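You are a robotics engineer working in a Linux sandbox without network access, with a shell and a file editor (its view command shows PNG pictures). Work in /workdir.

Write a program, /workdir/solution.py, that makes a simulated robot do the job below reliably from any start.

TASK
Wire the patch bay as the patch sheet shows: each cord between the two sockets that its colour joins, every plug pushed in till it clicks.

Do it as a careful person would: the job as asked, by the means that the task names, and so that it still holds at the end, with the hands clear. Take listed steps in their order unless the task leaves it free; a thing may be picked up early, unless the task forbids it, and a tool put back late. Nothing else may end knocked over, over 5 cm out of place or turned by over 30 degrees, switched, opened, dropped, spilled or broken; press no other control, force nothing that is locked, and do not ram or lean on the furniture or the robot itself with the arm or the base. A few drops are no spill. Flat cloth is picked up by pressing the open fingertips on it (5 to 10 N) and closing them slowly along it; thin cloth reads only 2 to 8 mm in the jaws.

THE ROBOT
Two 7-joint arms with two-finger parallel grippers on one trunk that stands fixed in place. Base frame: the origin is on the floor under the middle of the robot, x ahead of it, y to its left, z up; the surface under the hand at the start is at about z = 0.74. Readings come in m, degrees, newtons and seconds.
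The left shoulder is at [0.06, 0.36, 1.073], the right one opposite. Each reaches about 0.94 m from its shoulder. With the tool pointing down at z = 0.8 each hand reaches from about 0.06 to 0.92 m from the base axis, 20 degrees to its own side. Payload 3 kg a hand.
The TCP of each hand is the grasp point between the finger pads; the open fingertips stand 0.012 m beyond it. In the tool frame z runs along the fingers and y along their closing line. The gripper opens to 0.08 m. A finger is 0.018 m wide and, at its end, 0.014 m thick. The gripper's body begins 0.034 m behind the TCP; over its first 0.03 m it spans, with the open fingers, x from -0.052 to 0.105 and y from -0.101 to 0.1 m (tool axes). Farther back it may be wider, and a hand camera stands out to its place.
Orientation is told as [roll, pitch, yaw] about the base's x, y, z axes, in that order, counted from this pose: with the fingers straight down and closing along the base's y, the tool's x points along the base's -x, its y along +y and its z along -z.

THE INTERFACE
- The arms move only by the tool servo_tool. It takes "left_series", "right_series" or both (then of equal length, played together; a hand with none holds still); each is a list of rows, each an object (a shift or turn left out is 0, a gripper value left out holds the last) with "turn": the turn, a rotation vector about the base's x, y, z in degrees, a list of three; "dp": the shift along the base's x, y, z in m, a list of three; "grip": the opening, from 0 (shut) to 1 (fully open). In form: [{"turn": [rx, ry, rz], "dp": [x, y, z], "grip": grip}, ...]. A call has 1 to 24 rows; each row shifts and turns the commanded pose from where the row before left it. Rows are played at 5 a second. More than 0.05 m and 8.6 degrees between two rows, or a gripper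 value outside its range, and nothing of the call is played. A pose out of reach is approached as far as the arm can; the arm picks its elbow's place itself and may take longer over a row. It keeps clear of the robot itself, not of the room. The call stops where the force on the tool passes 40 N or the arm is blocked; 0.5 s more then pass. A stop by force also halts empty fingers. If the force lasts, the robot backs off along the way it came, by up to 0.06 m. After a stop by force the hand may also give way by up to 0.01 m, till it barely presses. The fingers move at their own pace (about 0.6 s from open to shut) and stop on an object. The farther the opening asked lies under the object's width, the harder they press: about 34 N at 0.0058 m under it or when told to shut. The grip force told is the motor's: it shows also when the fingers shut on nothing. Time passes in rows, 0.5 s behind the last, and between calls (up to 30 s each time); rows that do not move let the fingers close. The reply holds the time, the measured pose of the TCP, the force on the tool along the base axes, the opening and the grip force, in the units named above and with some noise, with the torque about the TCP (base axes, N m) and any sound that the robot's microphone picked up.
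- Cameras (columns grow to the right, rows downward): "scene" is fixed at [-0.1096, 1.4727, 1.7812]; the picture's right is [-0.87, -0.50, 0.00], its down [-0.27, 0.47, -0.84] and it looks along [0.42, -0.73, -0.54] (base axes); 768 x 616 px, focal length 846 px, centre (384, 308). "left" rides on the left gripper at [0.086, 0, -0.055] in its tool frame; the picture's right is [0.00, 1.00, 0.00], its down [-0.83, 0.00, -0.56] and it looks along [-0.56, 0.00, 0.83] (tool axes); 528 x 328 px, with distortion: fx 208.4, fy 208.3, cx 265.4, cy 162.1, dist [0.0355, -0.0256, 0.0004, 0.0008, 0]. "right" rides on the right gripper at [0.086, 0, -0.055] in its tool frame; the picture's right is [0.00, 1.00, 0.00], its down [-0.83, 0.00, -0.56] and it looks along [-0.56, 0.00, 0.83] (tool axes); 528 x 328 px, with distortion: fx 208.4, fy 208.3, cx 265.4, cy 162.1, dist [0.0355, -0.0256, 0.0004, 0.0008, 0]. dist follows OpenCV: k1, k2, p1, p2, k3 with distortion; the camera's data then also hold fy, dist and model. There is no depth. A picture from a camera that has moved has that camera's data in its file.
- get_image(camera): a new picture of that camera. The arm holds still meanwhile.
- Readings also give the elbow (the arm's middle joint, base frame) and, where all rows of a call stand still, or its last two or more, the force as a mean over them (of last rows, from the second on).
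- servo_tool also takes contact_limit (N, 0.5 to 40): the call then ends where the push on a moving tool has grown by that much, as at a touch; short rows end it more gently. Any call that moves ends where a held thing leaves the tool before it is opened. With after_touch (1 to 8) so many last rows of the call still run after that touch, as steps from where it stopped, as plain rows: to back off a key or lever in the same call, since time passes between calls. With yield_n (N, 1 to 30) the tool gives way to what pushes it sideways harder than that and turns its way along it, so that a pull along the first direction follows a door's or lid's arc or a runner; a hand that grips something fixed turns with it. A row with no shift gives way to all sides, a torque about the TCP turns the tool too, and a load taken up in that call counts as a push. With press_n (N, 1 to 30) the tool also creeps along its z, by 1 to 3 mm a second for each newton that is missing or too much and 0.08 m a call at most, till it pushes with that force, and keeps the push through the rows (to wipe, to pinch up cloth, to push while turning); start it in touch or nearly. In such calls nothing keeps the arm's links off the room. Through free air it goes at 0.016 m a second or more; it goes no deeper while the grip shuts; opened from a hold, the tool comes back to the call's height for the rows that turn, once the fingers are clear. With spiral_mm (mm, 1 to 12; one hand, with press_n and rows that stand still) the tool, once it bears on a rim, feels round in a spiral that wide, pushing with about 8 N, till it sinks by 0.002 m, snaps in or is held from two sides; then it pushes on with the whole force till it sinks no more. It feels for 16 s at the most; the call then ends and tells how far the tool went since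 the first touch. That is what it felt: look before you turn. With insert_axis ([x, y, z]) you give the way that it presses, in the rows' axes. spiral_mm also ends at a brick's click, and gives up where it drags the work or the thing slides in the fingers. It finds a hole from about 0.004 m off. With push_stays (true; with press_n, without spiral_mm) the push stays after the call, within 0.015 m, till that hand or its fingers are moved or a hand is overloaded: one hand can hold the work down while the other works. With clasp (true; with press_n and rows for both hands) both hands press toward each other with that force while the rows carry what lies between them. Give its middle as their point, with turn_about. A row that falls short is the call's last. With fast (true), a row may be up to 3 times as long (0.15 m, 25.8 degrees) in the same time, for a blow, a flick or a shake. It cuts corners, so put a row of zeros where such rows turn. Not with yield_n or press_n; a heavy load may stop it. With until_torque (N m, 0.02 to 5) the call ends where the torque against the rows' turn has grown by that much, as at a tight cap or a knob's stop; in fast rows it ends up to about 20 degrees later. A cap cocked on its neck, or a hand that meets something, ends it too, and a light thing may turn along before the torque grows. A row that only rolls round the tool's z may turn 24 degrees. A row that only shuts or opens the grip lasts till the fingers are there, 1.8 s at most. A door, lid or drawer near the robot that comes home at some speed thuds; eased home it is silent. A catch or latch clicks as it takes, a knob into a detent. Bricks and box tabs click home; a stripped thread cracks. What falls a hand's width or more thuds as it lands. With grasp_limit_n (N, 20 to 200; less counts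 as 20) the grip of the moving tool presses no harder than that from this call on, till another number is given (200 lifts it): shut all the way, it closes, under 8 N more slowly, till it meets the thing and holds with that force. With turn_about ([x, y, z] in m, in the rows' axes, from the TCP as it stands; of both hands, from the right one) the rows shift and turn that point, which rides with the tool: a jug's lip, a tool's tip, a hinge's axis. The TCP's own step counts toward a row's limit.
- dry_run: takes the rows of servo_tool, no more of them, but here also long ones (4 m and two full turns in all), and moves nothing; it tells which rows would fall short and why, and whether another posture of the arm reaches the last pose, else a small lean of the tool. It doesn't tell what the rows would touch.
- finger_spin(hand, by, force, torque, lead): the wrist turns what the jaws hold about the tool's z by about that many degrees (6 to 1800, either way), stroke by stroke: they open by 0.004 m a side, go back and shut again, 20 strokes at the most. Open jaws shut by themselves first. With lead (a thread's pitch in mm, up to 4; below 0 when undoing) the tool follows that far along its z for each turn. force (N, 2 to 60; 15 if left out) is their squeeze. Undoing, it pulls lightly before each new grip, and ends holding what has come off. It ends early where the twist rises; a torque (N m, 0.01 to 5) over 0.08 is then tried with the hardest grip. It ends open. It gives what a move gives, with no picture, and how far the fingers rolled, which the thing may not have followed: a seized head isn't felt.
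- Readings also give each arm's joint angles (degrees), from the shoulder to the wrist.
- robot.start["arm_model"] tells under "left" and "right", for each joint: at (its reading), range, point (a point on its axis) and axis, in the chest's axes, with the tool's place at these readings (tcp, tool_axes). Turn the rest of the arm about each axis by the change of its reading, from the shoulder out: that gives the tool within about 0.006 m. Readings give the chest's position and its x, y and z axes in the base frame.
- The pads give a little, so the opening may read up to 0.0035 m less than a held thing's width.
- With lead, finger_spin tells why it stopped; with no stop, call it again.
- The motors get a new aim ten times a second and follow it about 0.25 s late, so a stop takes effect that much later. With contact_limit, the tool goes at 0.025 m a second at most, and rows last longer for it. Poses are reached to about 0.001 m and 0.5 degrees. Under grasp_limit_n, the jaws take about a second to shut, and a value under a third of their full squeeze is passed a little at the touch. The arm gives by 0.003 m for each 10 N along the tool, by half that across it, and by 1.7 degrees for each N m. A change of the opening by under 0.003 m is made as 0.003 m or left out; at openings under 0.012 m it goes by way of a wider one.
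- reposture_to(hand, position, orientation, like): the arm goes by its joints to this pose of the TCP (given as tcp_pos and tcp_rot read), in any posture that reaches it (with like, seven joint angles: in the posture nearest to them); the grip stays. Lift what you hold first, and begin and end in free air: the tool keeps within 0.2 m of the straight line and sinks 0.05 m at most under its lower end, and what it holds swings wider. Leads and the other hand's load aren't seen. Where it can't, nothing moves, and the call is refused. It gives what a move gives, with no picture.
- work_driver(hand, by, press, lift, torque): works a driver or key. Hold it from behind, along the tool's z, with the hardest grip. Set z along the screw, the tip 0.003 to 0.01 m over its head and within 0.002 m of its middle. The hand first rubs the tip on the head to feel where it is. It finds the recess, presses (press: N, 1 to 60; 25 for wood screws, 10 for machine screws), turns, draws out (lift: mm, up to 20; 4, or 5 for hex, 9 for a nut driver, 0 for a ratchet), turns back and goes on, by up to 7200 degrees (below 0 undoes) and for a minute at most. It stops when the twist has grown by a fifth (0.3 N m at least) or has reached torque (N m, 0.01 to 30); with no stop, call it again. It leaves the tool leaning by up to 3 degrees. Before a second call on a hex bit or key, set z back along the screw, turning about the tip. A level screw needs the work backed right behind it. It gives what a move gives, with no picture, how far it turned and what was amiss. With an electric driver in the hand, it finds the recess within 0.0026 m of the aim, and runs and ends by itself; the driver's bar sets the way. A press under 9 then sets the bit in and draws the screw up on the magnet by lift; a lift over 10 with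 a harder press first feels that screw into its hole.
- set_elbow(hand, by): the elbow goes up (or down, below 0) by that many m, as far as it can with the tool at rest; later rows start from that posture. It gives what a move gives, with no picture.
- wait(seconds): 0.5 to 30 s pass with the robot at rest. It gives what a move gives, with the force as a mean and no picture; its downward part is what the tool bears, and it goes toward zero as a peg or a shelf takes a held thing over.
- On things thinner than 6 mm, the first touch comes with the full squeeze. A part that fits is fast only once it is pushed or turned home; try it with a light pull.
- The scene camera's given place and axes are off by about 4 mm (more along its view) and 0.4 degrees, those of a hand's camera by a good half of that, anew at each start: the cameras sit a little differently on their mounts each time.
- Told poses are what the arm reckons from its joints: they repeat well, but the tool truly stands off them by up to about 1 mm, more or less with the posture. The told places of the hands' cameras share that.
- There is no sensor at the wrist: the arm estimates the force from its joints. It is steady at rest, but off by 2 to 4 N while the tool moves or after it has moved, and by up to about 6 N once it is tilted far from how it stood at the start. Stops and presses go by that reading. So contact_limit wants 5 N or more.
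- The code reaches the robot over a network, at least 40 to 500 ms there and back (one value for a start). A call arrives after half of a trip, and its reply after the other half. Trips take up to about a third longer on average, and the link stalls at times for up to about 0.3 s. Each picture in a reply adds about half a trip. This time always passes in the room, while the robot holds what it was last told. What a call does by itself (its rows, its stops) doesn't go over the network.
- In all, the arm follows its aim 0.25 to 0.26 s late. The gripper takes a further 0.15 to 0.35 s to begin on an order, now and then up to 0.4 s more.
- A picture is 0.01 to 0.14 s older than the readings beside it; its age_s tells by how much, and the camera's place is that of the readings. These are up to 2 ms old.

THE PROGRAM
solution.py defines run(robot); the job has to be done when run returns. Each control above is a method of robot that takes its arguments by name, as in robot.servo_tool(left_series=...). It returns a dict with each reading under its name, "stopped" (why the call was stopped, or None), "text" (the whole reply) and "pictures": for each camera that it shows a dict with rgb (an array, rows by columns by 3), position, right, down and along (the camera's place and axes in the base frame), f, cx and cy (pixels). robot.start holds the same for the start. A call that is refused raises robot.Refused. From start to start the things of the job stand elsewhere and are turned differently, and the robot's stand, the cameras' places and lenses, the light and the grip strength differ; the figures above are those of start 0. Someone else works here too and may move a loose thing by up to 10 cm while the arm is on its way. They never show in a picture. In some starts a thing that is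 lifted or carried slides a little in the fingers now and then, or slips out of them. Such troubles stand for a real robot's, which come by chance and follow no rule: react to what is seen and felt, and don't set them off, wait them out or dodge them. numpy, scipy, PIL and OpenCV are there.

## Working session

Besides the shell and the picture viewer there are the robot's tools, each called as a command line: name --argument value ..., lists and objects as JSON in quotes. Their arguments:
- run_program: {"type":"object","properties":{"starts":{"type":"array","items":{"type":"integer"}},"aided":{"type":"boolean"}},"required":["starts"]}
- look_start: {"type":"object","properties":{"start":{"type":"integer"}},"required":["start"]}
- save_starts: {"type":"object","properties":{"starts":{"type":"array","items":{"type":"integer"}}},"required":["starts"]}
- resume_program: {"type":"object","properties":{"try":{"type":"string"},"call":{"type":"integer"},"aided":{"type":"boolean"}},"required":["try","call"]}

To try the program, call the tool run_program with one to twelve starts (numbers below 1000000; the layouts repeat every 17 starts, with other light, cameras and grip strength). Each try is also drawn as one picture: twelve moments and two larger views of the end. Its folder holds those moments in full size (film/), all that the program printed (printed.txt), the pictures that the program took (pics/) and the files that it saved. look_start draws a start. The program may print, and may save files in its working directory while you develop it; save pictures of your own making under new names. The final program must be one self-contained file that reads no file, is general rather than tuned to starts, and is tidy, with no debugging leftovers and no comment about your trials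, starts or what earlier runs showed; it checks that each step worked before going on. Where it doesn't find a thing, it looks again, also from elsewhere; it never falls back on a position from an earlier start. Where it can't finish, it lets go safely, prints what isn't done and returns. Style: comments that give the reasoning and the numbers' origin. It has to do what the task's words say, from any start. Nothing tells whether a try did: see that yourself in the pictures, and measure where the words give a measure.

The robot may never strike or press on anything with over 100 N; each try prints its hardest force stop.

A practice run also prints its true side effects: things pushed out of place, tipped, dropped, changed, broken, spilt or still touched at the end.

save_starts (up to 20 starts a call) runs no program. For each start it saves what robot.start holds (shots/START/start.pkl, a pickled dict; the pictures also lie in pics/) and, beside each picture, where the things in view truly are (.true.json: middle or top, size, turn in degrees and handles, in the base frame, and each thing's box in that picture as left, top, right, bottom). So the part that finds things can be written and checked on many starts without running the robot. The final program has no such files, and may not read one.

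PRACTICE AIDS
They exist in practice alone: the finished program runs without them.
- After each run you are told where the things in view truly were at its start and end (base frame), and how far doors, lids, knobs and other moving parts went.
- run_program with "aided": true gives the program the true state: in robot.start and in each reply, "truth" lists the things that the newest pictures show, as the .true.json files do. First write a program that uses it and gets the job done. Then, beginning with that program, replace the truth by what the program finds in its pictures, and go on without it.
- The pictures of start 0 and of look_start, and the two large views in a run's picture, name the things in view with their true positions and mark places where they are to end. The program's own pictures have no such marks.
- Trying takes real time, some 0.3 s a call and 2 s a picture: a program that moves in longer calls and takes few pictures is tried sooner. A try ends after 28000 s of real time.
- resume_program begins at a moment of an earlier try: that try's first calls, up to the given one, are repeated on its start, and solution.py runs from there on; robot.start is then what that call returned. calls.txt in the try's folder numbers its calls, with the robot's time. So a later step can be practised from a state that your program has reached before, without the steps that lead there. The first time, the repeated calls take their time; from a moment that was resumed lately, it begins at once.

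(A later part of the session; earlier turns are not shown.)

View /workdir/v/s.png

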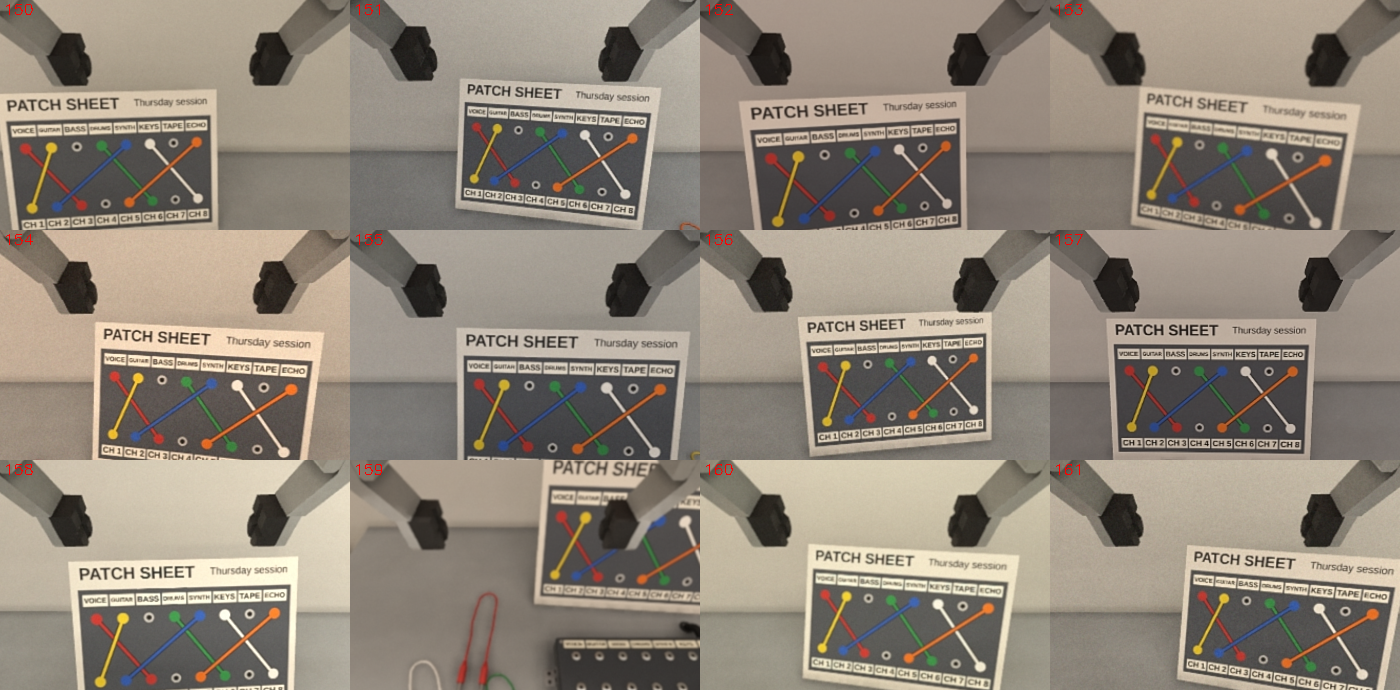

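View /workdir/runs/031_start150/film.png

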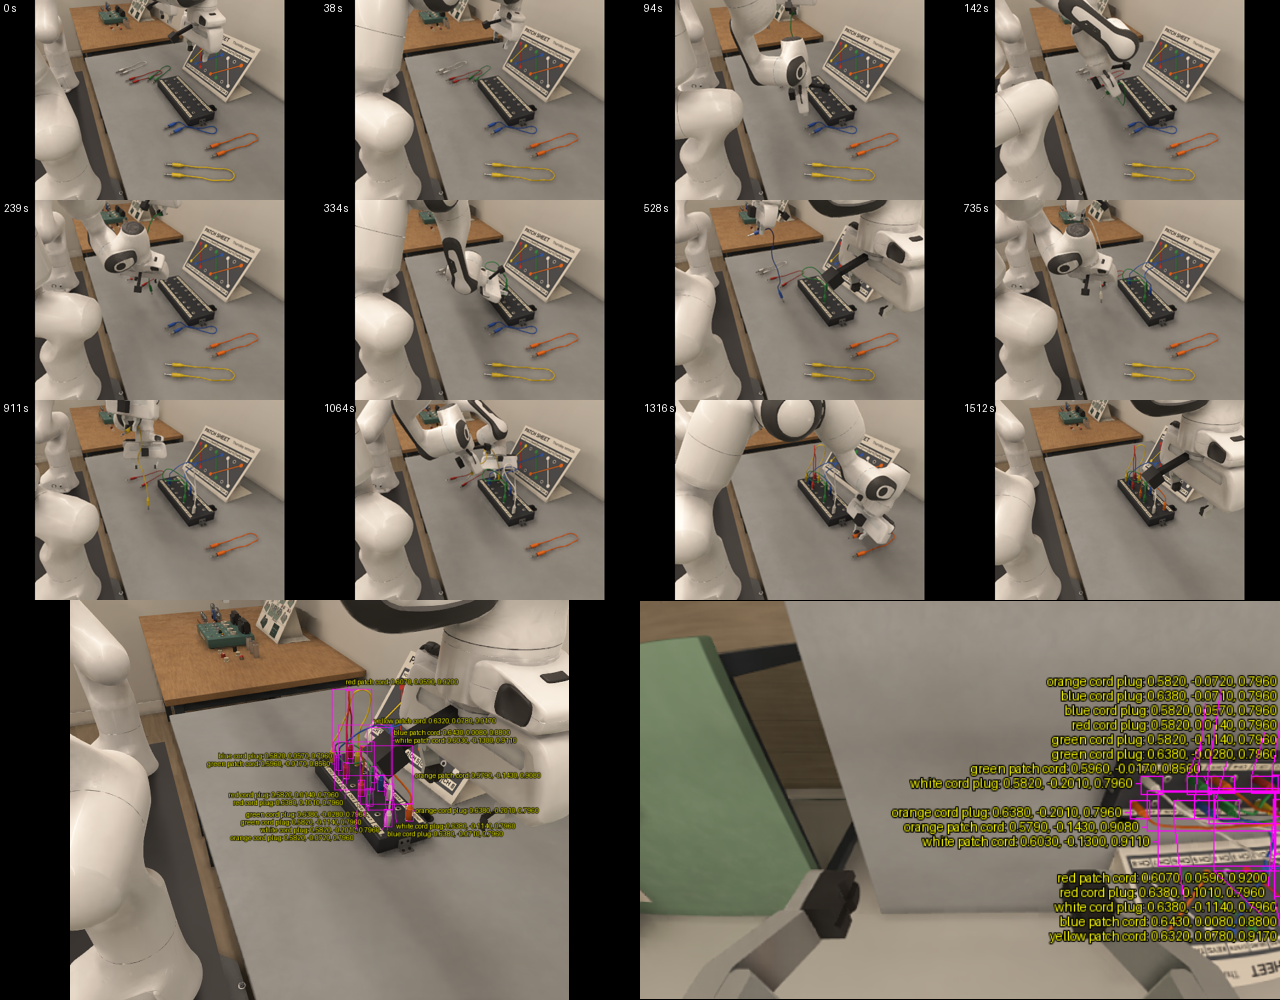

